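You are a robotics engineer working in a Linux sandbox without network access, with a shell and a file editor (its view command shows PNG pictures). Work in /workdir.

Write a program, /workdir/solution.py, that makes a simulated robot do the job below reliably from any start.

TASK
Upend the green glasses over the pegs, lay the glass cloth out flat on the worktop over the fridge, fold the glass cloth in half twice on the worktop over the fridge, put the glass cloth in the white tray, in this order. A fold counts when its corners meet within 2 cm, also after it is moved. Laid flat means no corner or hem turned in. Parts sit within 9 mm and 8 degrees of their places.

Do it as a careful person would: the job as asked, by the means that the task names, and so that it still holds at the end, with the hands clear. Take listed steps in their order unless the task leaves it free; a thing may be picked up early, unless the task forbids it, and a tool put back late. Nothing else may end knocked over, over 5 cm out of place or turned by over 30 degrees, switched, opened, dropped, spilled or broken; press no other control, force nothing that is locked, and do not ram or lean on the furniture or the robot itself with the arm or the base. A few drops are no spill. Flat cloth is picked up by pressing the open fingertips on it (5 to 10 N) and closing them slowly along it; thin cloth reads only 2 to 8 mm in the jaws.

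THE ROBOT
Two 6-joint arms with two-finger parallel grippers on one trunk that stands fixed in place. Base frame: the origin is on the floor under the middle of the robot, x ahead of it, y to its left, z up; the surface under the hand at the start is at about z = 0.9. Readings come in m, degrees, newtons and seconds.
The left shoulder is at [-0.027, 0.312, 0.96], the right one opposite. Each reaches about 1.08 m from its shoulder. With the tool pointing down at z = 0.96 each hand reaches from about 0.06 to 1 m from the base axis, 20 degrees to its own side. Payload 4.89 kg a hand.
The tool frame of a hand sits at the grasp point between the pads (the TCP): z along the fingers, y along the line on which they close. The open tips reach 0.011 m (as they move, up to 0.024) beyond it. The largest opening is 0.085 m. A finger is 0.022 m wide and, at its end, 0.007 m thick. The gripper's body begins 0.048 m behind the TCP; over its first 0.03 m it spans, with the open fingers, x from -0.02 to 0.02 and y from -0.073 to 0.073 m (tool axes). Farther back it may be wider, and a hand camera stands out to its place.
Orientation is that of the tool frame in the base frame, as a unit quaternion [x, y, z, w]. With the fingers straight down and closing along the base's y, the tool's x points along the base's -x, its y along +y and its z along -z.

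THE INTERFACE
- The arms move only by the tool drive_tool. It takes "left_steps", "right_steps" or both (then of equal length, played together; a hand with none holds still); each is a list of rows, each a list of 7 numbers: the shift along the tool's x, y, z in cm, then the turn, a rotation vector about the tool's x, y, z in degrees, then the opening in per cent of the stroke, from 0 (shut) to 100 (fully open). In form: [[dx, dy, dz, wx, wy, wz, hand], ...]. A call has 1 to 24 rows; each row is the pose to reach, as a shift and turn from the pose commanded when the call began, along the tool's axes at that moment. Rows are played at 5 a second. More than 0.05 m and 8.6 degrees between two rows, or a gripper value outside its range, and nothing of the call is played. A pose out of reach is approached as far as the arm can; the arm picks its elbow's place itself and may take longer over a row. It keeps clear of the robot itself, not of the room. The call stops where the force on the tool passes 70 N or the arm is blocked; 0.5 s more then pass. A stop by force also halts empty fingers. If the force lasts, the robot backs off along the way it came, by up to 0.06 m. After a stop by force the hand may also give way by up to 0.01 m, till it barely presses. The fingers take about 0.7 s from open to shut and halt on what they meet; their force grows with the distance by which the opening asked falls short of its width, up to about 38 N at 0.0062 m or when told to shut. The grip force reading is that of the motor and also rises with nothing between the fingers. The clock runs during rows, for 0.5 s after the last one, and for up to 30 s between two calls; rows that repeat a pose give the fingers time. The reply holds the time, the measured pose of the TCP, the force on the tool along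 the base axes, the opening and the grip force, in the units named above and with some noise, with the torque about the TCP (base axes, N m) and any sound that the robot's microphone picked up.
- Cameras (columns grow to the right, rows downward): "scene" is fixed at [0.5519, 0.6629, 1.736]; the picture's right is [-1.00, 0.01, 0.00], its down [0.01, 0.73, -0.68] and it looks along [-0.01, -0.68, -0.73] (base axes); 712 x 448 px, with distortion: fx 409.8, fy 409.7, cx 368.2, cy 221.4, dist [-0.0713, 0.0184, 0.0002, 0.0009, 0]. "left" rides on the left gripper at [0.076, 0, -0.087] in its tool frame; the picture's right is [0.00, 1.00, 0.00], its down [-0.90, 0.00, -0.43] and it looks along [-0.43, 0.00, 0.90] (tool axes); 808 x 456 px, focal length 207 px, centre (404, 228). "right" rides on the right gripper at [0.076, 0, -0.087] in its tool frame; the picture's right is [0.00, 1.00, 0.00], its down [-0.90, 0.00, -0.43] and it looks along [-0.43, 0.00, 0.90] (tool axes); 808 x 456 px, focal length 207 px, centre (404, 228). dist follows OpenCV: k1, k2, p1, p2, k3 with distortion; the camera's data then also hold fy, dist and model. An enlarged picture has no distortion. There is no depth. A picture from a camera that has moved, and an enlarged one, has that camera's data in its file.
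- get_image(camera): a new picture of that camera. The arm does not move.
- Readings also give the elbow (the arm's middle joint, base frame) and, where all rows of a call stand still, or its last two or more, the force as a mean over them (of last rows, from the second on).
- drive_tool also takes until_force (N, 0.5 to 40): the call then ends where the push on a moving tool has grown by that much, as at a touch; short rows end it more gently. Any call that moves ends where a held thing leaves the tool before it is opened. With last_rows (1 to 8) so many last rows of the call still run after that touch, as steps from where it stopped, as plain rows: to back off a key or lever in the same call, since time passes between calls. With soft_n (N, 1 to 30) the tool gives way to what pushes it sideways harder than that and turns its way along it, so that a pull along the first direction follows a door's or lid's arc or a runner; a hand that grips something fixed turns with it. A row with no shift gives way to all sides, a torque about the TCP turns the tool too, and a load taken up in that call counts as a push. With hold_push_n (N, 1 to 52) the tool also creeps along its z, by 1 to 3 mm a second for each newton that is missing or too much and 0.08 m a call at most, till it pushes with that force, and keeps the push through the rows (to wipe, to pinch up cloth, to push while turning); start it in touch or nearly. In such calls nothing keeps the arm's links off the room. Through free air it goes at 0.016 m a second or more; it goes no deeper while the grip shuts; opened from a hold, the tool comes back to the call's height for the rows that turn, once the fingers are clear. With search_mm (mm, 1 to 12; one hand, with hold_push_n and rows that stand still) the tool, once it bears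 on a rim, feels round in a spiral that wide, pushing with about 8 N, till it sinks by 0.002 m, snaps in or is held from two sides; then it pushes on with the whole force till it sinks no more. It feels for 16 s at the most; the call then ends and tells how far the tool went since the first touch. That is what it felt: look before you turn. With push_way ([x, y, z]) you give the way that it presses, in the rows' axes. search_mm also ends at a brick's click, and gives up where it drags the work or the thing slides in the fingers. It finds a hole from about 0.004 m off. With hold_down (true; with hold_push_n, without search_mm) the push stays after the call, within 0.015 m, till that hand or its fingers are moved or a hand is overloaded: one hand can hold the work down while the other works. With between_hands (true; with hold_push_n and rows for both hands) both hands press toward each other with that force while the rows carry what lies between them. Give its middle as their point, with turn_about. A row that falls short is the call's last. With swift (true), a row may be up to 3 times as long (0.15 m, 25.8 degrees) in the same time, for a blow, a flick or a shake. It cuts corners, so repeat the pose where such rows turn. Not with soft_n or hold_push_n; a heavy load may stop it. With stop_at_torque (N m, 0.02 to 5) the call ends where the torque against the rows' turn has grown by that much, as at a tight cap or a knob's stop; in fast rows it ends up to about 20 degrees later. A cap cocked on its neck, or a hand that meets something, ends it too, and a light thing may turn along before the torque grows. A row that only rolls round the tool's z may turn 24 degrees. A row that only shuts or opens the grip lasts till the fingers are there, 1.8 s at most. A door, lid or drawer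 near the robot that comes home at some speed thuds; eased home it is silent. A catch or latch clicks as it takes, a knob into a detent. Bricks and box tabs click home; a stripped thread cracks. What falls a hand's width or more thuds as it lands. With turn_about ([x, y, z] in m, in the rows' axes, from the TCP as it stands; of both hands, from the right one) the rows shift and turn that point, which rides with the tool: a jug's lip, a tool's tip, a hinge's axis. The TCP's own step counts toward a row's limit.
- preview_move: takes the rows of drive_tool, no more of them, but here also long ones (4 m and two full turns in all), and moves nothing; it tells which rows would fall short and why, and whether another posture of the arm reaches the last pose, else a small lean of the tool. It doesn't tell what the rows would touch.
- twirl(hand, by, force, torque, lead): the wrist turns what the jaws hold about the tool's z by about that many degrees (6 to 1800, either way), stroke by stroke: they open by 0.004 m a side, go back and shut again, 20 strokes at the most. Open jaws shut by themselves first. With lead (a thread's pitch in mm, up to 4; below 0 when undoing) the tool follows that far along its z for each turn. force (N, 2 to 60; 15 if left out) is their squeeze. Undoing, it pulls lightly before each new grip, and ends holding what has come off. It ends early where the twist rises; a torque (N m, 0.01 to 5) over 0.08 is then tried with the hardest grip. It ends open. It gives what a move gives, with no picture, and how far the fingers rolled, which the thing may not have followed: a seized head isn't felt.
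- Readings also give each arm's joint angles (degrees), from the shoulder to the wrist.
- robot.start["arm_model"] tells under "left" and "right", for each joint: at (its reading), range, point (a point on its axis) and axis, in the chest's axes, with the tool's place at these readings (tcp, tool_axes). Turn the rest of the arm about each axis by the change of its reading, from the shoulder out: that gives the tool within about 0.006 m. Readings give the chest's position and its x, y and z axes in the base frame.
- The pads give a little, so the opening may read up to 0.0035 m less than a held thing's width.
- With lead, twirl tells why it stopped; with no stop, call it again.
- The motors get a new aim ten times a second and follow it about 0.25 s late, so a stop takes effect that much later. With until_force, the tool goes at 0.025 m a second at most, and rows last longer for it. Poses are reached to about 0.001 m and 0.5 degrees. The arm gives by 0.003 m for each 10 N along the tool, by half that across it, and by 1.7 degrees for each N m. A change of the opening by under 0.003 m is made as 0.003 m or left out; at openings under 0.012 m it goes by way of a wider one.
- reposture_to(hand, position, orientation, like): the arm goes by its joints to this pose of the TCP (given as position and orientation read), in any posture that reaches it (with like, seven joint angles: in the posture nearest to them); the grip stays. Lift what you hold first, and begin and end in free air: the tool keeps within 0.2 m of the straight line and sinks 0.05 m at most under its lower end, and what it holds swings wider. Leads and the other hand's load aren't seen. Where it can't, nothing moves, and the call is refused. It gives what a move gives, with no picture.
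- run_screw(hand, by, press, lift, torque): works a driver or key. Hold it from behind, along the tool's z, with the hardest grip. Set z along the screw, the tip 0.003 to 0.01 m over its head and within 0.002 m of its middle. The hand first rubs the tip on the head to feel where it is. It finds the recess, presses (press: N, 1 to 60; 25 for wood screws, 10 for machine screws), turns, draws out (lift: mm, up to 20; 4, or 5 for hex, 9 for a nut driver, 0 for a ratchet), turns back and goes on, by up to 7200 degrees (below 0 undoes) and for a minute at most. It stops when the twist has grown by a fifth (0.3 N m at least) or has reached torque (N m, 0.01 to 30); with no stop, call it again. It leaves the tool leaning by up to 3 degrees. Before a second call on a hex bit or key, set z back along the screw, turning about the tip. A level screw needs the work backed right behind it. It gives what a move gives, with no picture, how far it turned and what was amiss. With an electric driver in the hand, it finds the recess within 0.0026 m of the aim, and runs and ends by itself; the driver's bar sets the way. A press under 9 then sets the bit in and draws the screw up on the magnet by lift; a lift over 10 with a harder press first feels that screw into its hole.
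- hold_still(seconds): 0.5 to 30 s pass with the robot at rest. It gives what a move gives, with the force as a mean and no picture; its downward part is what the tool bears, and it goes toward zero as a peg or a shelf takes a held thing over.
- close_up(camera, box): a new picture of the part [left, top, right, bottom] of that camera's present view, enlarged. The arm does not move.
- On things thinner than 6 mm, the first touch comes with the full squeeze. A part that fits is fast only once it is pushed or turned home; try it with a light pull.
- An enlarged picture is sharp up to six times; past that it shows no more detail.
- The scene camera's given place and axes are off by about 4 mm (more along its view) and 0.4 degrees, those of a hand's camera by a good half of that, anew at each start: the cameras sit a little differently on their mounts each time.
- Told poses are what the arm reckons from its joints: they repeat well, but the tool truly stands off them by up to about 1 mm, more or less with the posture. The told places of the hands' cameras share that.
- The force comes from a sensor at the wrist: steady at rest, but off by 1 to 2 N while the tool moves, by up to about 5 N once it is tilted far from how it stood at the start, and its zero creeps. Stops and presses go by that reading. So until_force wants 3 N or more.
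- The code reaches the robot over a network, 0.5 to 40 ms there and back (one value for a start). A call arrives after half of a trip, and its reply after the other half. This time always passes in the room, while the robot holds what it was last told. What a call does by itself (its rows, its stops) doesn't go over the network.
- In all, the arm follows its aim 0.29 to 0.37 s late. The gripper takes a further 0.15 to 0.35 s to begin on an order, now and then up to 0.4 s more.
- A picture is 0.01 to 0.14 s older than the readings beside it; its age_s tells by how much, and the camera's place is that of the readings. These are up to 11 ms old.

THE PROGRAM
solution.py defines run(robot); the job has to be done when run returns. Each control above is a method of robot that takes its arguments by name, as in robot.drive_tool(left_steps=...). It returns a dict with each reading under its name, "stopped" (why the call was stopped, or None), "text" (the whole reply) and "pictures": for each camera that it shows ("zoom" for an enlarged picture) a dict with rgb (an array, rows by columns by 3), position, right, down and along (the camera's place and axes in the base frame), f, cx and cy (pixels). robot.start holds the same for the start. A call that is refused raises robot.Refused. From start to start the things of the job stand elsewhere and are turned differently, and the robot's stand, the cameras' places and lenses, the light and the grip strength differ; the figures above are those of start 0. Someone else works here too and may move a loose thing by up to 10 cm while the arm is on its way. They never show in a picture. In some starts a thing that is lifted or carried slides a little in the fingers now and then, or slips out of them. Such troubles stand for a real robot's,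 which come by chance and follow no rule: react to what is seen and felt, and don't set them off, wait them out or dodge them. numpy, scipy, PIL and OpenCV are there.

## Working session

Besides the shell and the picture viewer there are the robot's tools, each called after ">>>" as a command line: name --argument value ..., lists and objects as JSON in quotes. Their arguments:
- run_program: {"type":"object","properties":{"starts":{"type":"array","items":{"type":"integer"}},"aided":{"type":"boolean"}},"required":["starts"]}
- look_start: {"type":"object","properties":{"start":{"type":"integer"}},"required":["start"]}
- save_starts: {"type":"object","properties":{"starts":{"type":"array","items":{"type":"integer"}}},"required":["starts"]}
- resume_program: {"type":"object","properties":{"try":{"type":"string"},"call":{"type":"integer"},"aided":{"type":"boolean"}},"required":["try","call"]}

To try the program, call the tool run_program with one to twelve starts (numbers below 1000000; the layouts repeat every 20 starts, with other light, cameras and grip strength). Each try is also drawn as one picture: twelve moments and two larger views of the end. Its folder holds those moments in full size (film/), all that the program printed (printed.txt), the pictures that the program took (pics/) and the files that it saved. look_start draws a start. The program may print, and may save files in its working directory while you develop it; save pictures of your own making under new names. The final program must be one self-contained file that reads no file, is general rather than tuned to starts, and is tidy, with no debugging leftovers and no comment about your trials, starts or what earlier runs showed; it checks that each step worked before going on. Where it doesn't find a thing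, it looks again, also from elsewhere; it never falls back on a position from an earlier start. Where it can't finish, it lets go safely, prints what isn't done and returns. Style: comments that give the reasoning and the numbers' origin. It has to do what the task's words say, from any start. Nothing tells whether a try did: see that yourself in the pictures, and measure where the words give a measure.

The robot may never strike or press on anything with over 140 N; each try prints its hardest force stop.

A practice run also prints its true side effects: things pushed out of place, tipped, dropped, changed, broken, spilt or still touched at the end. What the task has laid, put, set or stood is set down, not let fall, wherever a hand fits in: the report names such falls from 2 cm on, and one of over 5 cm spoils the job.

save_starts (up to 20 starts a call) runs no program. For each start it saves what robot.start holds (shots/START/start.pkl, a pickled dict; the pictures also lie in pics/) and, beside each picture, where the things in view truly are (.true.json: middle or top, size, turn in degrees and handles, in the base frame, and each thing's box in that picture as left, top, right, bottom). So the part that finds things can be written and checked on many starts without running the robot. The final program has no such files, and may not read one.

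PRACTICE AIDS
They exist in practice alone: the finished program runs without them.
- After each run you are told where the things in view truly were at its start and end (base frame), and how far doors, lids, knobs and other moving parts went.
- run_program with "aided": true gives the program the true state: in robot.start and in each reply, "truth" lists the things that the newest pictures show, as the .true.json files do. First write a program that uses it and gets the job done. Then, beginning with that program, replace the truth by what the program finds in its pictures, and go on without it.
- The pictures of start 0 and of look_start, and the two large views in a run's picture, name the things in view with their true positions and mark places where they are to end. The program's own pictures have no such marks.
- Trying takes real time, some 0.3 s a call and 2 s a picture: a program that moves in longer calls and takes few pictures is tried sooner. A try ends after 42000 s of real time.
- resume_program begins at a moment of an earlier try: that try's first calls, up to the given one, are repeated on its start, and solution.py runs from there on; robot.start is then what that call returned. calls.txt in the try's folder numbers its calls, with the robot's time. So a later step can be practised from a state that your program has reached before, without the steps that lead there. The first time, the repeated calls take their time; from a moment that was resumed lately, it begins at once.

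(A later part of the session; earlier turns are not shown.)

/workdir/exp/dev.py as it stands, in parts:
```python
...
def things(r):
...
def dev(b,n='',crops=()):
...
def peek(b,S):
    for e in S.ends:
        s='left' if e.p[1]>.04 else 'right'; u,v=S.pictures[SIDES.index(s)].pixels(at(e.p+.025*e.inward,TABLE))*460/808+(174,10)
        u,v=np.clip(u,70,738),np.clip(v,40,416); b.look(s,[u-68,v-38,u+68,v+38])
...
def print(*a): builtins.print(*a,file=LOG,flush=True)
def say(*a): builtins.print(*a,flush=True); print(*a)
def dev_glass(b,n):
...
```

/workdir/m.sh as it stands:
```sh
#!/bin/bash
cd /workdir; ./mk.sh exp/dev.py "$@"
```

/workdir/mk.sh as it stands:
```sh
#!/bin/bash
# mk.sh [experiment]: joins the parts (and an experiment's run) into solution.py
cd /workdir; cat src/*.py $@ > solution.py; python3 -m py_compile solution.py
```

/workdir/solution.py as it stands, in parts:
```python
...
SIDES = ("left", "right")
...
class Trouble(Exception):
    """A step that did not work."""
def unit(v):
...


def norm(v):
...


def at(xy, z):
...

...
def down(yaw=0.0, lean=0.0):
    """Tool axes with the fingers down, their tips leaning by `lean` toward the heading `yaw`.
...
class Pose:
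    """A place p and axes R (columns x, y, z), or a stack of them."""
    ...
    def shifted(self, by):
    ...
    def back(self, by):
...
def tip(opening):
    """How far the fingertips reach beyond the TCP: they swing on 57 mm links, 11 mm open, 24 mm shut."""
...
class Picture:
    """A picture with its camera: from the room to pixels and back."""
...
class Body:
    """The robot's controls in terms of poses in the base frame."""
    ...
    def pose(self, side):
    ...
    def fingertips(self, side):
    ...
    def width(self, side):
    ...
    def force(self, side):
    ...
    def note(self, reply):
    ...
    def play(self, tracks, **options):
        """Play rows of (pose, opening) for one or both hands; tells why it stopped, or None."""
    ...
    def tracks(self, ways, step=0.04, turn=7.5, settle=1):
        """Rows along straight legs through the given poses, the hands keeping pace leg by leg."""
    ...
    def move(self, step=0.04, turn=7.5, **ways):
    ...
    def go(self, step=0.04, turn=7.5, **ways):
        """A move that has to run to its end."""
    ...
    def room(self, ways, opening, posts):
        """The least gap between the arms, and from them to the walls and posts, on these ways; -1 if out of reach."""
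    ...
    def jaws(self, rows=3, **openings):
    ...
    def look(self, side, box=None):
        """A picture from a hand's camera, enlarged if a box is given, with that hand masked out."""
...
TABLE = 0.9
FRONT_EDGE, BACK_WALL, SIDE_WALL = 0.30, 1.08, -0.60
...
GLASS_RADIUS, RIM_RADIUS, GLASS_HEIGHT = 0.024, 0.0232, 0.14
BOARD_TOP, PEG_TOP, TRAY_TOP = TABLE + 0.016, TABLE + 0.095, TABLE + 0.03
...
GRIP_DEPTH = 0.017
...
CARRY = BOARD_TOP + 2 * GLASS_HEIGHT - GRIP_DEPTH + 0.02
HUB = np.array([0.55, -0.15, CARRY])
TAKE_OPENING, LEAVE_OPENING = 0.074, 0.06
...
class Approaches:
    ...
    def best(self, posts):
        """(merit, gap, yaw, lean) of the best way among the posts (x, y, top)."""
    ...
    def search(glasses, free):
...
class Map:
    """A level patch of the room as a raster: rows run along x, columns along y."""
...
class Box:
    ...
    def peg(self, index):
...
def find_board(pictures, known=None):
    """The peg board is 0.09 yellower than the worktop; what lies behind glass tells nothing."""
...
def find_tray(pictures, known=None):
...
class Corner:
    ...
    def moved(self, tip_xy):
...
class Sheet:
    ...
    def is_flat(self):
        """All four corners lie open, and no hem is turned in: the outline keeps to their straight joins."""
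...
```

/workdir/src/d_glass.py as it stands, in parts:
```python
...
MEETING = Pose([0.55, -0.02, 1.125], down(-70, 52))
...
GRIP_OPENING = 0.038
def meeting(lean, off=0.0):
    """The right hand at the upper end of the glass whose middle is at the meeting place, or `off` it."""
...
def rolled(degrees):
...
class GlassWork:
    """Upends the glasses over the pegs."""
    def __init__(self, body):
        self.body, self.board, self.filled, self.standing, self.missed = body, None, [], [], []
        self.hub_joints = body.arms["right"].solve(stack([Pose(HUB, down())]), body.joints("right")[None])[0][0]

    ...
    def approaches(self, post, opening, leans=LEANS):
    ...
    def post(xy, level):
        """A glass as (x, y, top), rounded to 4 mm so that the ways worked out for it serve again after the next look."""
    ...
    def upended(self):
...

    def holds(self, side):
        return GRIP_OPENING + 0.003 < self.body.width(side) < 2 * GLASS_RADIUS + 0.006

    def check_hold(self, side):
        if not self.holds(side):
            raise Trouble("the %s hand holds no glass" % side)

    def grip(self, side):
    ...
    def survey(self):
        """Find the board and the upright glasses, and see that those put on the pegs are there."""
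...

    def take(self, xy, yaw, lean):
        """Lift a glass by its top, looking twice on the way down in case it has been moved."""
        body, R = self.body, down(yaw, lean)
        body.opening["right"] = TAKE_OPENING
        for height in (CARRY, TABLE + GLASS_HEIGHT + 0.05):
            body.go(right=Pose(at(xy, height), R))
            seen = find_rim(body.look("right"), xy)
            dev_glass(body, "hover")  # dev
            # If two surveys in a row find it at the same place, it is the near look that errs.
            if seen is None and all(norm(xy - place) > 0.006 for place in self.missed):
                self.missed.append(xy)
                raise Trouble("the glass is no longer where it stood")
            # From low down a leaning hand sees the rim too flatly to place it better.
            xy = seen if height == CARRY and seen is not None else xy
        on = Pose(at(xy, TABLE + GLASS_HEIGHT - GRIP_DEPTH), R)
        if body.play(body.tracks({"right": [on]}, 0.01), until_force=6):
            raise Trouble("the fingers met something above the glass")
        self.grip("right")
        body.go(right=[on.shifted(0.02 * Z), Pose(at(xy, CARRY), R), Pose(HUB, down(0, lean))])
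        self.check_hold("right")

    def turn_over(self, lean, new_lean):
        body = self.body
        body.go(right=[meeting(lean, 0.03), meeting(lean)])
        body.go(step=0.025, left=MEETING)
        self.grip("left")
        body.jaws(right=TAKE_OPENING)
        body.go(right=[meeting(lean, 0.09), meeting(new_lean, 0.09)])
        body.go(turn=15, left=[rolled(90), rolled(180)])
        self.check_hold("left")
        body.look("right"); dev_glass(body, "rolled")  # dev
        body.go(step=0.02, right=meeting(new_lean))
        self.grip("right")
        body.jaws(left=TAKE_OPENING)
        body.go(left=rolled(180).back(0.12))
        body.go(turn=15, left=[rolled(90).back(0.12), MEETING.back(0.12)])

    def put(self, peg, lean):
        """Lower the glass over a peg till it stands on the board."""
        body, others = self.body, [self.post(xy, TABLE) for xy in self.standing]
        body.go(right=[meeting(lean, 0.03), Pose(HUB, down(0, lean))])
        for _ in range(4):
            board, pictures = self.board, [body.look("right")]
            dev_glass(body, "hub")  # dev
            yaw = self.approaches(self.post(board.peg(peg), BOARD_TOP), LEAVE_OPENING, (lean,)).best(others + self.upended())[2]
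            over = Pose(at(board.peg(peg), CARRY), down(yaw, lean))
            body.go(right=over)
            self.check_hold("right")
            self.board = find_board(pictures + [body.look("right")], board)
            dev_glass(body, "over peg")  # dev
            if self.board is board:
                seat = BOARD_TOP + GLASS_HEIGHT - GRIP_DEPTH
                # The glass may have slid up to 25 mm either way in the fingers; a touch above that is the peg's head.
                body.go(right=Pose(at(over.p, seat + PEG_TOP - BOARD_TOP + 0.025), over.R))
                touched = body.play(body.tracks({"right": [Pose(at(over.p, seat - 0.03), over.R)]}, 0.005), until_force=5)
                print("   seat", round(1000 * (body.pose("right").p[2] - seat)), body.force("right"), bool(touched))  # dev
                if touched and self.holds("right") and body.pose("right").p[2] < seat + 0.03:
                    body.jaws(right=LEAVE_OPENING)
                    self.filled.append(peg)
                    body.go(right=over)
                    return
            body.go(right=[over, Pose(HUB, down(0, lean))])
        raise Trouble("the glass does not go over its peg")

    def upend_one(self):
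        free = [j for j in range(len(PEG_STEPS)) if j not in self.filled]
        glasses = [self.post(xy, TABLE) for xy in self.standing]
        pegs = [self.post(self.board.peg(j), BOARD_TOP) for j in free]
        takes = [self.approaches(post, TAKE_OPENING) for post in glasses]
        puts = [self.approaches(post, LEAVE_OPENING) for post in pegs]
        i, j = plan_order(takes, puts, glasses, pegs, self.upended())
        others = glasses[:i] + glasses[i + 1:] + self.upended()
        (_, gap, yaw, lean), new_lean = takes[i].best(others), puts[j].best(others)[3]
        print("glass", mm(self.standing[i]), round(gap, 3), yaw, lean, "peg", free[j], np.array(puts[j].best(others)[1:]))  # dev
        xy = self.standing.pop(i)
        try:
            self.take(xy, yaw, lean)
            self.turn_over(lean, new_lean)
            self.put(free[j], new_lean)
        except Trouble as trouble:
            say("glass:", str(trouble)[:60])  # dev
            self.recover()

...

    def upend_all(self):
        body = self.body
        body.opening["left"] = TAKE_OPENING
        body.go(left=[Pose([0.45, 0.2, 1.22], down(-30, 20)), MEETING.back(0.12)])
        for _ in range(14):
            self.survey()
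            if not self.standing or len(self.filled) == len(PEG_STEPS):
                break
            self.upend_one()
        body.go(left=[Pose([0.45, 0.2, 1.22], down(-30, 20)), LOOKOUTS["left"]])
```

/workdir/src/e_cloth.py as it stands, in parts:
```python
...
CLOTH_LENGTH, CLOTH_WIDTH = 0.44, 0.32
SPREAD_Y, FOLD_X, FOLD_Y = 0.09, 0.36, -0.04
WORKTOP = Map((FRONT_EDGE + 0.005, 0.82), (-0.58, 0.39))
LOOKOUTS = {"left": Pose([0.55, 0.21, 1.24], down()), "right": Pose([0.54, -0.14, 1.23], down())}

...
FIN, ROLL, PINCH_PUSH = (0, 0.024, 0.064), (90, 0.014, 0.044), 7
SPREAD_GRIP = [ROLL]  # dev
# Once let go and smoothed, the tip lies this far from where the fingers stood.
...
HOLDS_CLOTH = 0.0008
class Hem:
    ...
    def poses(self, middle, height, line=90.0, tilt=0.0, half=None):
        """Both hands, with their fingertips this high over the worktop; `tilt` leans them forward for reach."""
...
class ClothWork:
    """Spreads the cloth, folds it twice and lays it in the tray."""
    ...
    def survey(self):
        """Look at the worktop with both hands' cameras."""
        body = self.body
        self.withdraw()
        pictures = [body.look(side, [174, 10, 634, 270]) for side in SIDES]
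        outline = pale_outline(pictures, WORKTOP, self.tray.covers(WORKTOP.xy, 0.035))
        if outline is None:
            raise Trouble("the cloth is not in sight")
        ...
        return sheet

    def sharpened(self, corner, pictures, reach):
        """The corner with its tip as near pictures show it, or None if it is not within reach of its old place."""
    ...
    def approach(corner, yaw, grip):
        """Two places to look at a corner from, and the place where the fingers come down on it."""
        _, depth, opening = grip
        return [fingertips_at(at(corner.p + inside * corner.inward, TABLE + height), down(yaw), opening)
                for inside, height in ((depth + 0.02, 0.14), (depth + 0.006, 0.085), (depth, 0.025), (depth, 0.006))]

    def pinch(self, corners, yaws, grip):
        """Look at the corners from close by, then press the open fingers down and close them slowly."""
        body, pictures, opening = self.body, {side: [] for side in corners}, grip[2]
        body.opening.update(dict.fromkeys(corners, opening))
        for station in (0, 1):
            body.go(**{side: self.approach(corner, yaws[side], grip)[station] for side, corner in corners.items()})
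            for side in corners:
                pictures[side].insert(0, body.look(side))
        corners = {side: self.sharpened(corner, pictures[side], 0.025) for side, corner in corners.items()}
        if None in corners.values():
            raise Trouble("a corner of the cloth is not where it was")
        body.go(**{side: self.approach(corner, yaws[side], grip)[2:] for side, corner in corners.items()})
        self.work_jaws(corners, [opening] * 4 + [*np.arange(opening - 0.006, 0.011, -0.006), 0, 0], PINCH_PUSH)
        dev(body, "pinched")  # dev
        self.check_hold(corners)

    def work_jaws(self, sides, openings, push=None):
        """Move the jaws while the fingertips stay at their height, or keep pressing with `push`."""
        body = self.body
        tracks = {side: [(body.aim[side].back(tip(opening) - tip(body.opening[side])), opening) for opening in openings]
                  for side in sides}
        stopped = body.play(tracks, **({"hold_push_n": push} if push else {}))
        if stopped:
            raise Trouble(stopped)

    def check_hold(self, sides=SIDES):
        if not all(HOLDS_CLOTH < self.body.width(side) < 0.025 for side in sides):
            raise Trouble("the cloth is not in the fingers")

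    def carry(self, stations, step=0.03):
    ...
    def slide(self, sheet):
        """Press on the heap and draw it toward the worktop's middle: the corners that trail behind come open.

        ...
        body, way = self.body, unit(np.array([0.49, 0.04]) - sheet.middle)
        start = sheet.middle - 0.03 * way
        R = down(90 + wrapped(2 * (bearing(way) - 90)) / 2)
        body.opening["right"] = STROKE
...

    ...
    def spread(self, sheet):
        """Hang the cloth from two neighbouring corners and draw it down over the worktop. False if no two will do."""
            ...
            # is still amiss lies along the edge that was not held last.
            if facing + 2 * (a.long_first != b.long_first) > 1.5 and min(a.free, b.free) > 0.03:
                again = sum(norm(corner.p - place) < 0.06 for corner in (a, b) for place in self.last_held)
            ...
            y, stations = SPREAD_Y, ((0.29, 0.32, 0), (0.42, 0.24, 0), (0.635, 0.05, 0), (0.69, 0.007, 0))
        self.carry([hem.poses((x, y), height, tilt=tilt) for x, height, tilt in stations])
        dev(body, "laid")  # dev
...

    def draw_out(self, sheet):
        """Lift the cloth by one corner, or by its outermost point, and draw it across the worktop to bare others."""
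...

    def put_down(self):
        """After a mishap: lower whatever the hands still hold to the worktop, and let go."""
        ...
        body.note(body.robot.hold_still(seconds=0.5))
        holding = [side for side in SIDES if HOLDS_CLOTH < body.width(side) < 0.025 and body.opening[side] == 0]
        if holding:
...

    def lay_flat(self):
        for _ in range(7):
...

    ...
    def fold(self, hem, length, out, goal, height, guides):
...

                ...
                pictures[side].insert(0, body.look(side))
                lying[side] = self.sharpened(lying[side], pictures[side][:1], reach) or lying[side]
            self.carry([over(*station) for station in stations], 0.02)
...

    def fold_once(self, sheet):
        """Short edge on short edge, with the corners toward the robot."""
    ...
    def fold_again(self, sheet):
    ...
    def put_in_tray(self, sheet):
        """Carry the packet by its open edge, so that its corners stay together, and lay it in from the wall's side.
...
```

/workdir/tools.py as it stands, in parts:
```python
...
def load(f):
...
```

```bash
cd /workdir && python - <<'E'
p='/workdir/src/d_glass.py'; s=open(p).read()
def rep(a,b):
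    global s
    assert s.count(a)==1,(a,s.count(a)); s=s.replace(a,b)
old=s[s.index('    def put(self'):s.index('    def upend_one')]
rep(old,'''    def hover(self, xy, level):
        """Carry the held glass over a place, with the hand turned so that it will have room down there."""
        others = [self.post(place, TABLE) for place in self.standing] + self.upended()
        yaw = self.approaches(self.post(xy, level), LEAVE_OPENING, (self.lean,)).best(others)[2]
        self.body.go(right=Pose(at(xy, CARRY), down(yaw, self.lean)))
        self.check_hold("right")

    def set_down(self, level):
        """Lower the held glass till it touches; let go only if it then stands on this level."""
        body, over, seat = self.body, self.body.aim["right"], level + GLASS_HEIGHT - GRIP_DEPTH
        touched = body.play(body.tracks({"right": [Pose(at(over.p, seat - 0.03), over.R)]}, 0.005), until_force=5)
        print("   seat", round(1000 * (body.pose("right").p[2] - seat)), body.force("right"), bool(touched))  # dev
        self.check_hold("right")
        # The glass may have slid up to 3 cm in the fingers; a touch above that is a peg's head.
        stands = bool(touched) and body.pose("right").p[2] < seat + 0.03
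        if stands:
            body.jaws(right=LEAVE_OPENING)
        body.go(right=over)
        return stands

    def put(self, peg):
        """Set the glass over a peg, looking on the way in case the board has been moved."""
        body = self.body
        for _ in range(4):
            body.go(right=Pose(HUB, down(0, self.lean)))
            board, pictures = self.board, [body.look("right")]
            dev_glass(body, "hub")  # dev
            self.hover(board.peg(peg), BOARD_TOP)
            self.board = find_board(pictures + [body.look("right")], board)
            dev_glass(body, "over peg")  # dev
            if self.board is board and self.set_down(BOARD_TOP):
                self.filled.append(peg)
                return
        raise Trouble("the glass does not go over its peg")

    def recover(self, xy):
        """After a mishap: get both hands clear, and put a glass that is still held back on the worktop."""
        body = self.body
        body.note(body.robot.hold_still(seconds=0.5))
        held = [side for side in SIDES if body.opening[side] == GRIP_OPENING and self.holds(side)]
        if "right" not in held:
            body.jaws(right=TAKE_OPENING)
            body.go(right=Pose(at(body.aim["right"].p, CARRY), body.aim["right"].R))
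        if held == ["left"]:
            body.go(step=0.02, left=[Pose([0.55, 0.25, z], down(110)) for z in (1.1, TABLE + GLASS_RADIUS + 0.002)])
        body.jaws(left=TAKE_OPENING)
        if norm(body.aim["left"].p - MEETING.back(0.12).p) > 0.05:
            body.go(left=body.aim["left"].back(0.12))
        body.go(left=[rolled(90).back(0.12), MEETING.back(0.12)])
        if "right" in held:
            body.go(right=[Pose(at(body.aim["right"].p, CARRY), body.aim["right"].R), Pose(HUB, down(0, self.lean))])
            self.hover(xy, TABLE)
            if not self.set_down(TABLE):
                raise Trouble("the glass cannot be set down")

''')
old=s[s.index('        xy = self.standing.pop(i)'):s.index('    def upend_all')]
rep(old,'''        xy, self.lean = self.standing.pop(i), lean
        try:
            self.take(xy, yaw)
            self.turn_over(new_lean)
            self.put(free[j])
        except Trouble as trouble:
            say("glass:", str(trouble)[:60])  # dev
            self.recover(xy)

''')
rep('def take(self, xy, yaw, lean):','def take(self, xy, yaw):')
rep('body, R = self.body, down(yaw, lean)','body, R = self.body, down(yaw, self.lean)')
rep('Pose(at(xy, CARRY), R), Pose(HUB, down(0, lean))])','Pose(at(xy, CARRY), R), Pose(HUB, down(0, self.lean))])')
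rep('''    def turn_over(self, lean, new_lean):
        body = self.body
''','''    def turn_over(self, new_lean):
        body, lean = self.body, self.lean
''')
rep('''        self.grip("right")
        body.jaws(left=TAKE_OPENING)
''','''        self.grip("right")
        self.lean = new_lean
        body.jaws(left=TAKE_OPENING)
''')
rep('''MEETING.back(0.12)])

    def hover''','''MEETING.back(0.12)])
        body.go(right=meeting(new_lean, 0.03))

    def hover''')
rep('''self.body, self.board, self.filled, self.standing, self.missed = body, None, [], [], []''','''self.body, self.board, self.lean = body, None, 0.0
        self.filled, self.standing, self.missed = [], [], []''')
open(p,'w').write(s)

p='/workdir/src/e_cloth.py'; s=open(p).read()
rep('''LOOKOUTS = {"left": Pose([0.55, 0.21, 1.24], down()), "right": Pose([0.54, -0.14, 1.23], down())}''',
'''LOOKOUTS = {"left": Pose([0.57, 0.21, 1.26], down()), "right": Pose([0.56, -0.14, 1.25], down())}''')
rep('WORKTOP = Map((FRONT_EDGE + 0.005, 0.82), (-0.58, 0.39))','WORKTOP = Map((FRONT_EDGE + 0.005, 0.83), (-0.58, 0.39))')
rep('[174, 10, 634, 270]','[154, 0, 654, 282]')
rep('SPREAD_GRIP = [ROLL]  # dev','SPREAD_GRIP, VARIANT = [ROLL], {"slide": 0.0, "release": "sweep"}  # dev')
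rep('''        """Two places to look at a corner from, and the place where the fingers come down on it."""''',
'''        """Two places to look at a corner from, far enough apart to tell glare from cloth, and the way down on it."""''')
rep('((depth + 0.02, 0.14),','((depth + 0.07, 0.15),')
old=s[s.index('    def pinch(self'):s.index('    def work_jaws')]
rep(old,'''    def pinch(self, corners, yaws, grip):
        """Look at the corners from close by, then press the open fingers down and close them slowly."""
        body, opening = self.body, grip[2]
        for reach in (0.02, 0.04, 0.04):
            pictures = {side: [] for side in corners}
            body.opening.update(dict.fromkeys(corners, opening))
            for station in (0, 1):
                body.go(**{side: self.approach(corner, yaws[side], grip)[station] for side, corner in corners.items()})
                for side in corners:
                    pictures[side].insert(0, body.look(side))
            corners = {side: self.sharpened(corner, pictures[side], reach) for side, corner in corners.items()}
            if None in corners.values():
                raise Trouble("a corner of the cloth is not where it was")
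            body.go(**{side: self.approach(corner, yaws[side], grip)[2:] for side, corner in corners.items()})
            self.work_jaws(corners, [opening] * 4 + [*np.arange(opening - 0.006, 0.011, -0.006), 0, 0], PINCH_PUSH)
            dev(body, "pinched")  # dev
            corners = {side: corner for side, corner in corners.items() if not self.holds(side)}
            if not corners:
                return
            body.go(**{side: body.aim[side].shifted(0.06 * Z) for side in corners})
        raise Trouble("the fingers do not catch the cloth")

''')
rep('''    def check_hold(self, sides=SIDES):
        if not all(HOLDS_CLOTH < self.body.width(side) < 0.025 for side in sides):
''','''    def holds(self, side):
        return self.body.opening[side] == 0 and HOLDS_CLOTH < self.body.width(side) < 0.025

    def check_hold(self):
        if not all(map(self.holds, SIDES)):
''')
rep('''        start = sheet.middle - 0.03 * way
''','''        start = sheet.middle - 0.03 * way + (VARIANT["slide"], 0)
''')
rep('''            if facing + 2 * (a.long_first != b.long_first) > 1.5 and min(a.free, b.free) > 0.03:''',
'''            near = norm(b.p - a.p) < 0.025 + (CLOTH_LENGTH if a.long_first else CLOTH_WIDTH)
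            if near and facing > (1.85 if a.long_first == b.long_first else -0.5) and min(a.free, b.free) > 0.03:''')
old=s[s.index('        self.carry([hem.poses((x, y), height, tilt=tilt) for x, height, tilt in stations])'):s.index('    def draw_out')]
rep(old,'''        forward = -1 if toward_robot else 1
        outs = {side: unit([forward, sign, 0]) for side, sign in zip(SIDES, (1, -1))}
        way = [hem.poses((x, y), height, tilt=tilt) for x, height, tilt in stations]
        if VARIANT["release"] == "sweep":
            self.carry(way)
            dev(body, "laid")  # dev
            self.last_held = [body.fingertips(side)[:2] for side in SIDES]
            # The inner finger unrolls each corner on its way out along the diagonal.
            body.jaws(left=0.03, right=0.03)
            body.go(step=0.01, **{side: body.aim[side].shifted(0.037 * outs[side] - 0.003 * Z) for side in SIDES})
            return True
        self.carry(way[:-1] + [{side: way[-1][side].shifted(0.012 * Z) for side in SIDES}])
        self.carry([{side: way[-1][side].shifted(-0.016 * outs[side] - 0.004 * Z) for side in SIDES}], 0.006)
        dev(body, "laid")  # dev
        self.last_held = [body.fingertips(side)[:2] for side in SIDES]
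        openings = [0.0] * 4 + [*np.linspace(0.012, grip[2], 8)] + [grip[2]] * 3
        shifts = [0.0] * 5 + [*np.linspace(0.004, grip[2] / 2 + 0.02, 9)] + [grip[2] / 2 + 0.02]
        body.play({side: [(body.aim[side].back(tip(opening) - tip(0)).shifted(shift * outs[side]), opening)
                          for opening, shift in zip(openings, shifts)] for side in SIDES}, hold_push_n=4)
        return True

''')
old=s[s.index('        holding = [side for side in SIDES if HOLDS_CLOTH'):s.index('    def lay_flat')]
rep(old,'''        holding = [side for side in SIDES if self.holds(side)]
        if holding:
            middle = np.mean([body.fingertips(side) for side in holding], 0)
            if middle[2] > TABLE + 0.04:
                # Drawn along while it sinks, the cloth lands stretched out and not in a heap.
                shift = at((0.68 if middle[0] < 0.55 else 0.4, np.clip(middle[1], -0.05, 0.2)), TABLE + 0.012) - middle
                body.move(**{side: body.aim[side].shifted(shift * (1, 1, side in holding)) for side in SIDES})
            body.jaws(**dict.fromkeys(holding, 0.04))

''')
open(p,'w').write(s)
p='/workdir/exp/dev.py'; s=open(p).read()
rep("*460/808+(174,10)","*500/808+(154,0)")
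s+='''
import os,re
def start_number(robot):
    m=re.search(r'start(\\d+)',os.getcwd()+' '+os.path.realpath('log.txt'))
    if m: return int(m.group(1))
    b=[t for t in things(robot.start) if t['name']=='peg board'][0]['centre']
    B=[[t for c in ('scene','right') for t in json.load(open(f'/workdir/shots/{s}/pics/000_{c}.true.json'))['things'] if t['name']=='peg board'][0]['centre'] for s in range(20)]
    return int(np.linalg.norm(np.array(B)-b,axis=1).argmin())
'''
open(p,'w').write(s)
E
cat > exp/e26.py <<'E'
import traceback
def run(robot):
    b=Body(robot); G=GlassWork(b); n=start_number(robot)
    SPREAD_GRIP[0],VARIANT['release']=[(ROLL,'sweep'),((90,.034,.048),'press'),((90,.042,.052),'press'),(ROLL,'press')][n%4]
    VARIANT['slide']=(0.02,0.035,0.05)[n%3]; print('variant',n,SPREAD_GRIP[0],VARIANT)
    tray=find_tray([Picture(robot.start['pictures']['right'])])
    try:
        G.upend_all(); say('filled',len(G.filled),len(G.standing))
        W=ClothWork(b,tray,G.upended())
        print('== flat'); W.slide(W.survey()); done=0
        for i in range(5):
            S=W.survey(); print('   flat?',S.is_flat())
            if done: peek(b,S)
            if done==3: break
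            try:
                if W.spread(S): done+=1
                elif S.area>.85*.44*.32: break
                else: W.draw_out(S)
            except Trouble as e: print('   mishap',e); W.put_down()
        if S.area<.85*.44*.32: raise Trouble('not flat')
        print('== fold1'); W.fold_once(S); S=W.survey(); peek(b,S)
        print('== fold2'); W.fold_again(S); S=W.survey(); peek(b,S)
        print('== tray'); W.put_in_tray(S)
    except Exception as e:
        say('TROUBLE',repr(e)[:100],round(b.last['time'])); print(traceback.format_exc()[-900:]); print(b.last['text'][:300]); dev(b,'trouble')
E
./m.sh exp/e26.py; python -m pyflakes solution.py 2>/dev/null | head; python - <<'E'
import sys; sys.path.insert(0,'/workdir')
from tools import *
s=pickle.load(open('/workdir/shots/0/start.pkl','rb'))
class R: start=s
b=Body(R); print(b.room({k:[LOOKOUTS[k]] for k in SIDES},.03,[]))
E
```

```text
0.08902596082036957
```

```bash
cd /workdir && sed -i 's/((depth + 0.07, 0.15),/((depth - 0.05, 0.14),/; s/for reach in (0.02, 0.04, 0.04):/for reach in (0.025, 0.04, 0.04):/; s/self.sharpened(lying\[side\], pictures\[side\]\[:1\], reach)/self.sharpened(lying[side], pictures[side][:2], reach)/' src/e_cloth.py && ./m.sh exp/e26.py && python -c "import ast;ast.parse(open('solution.py').read())" && echo ok
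```

```text
ok
```

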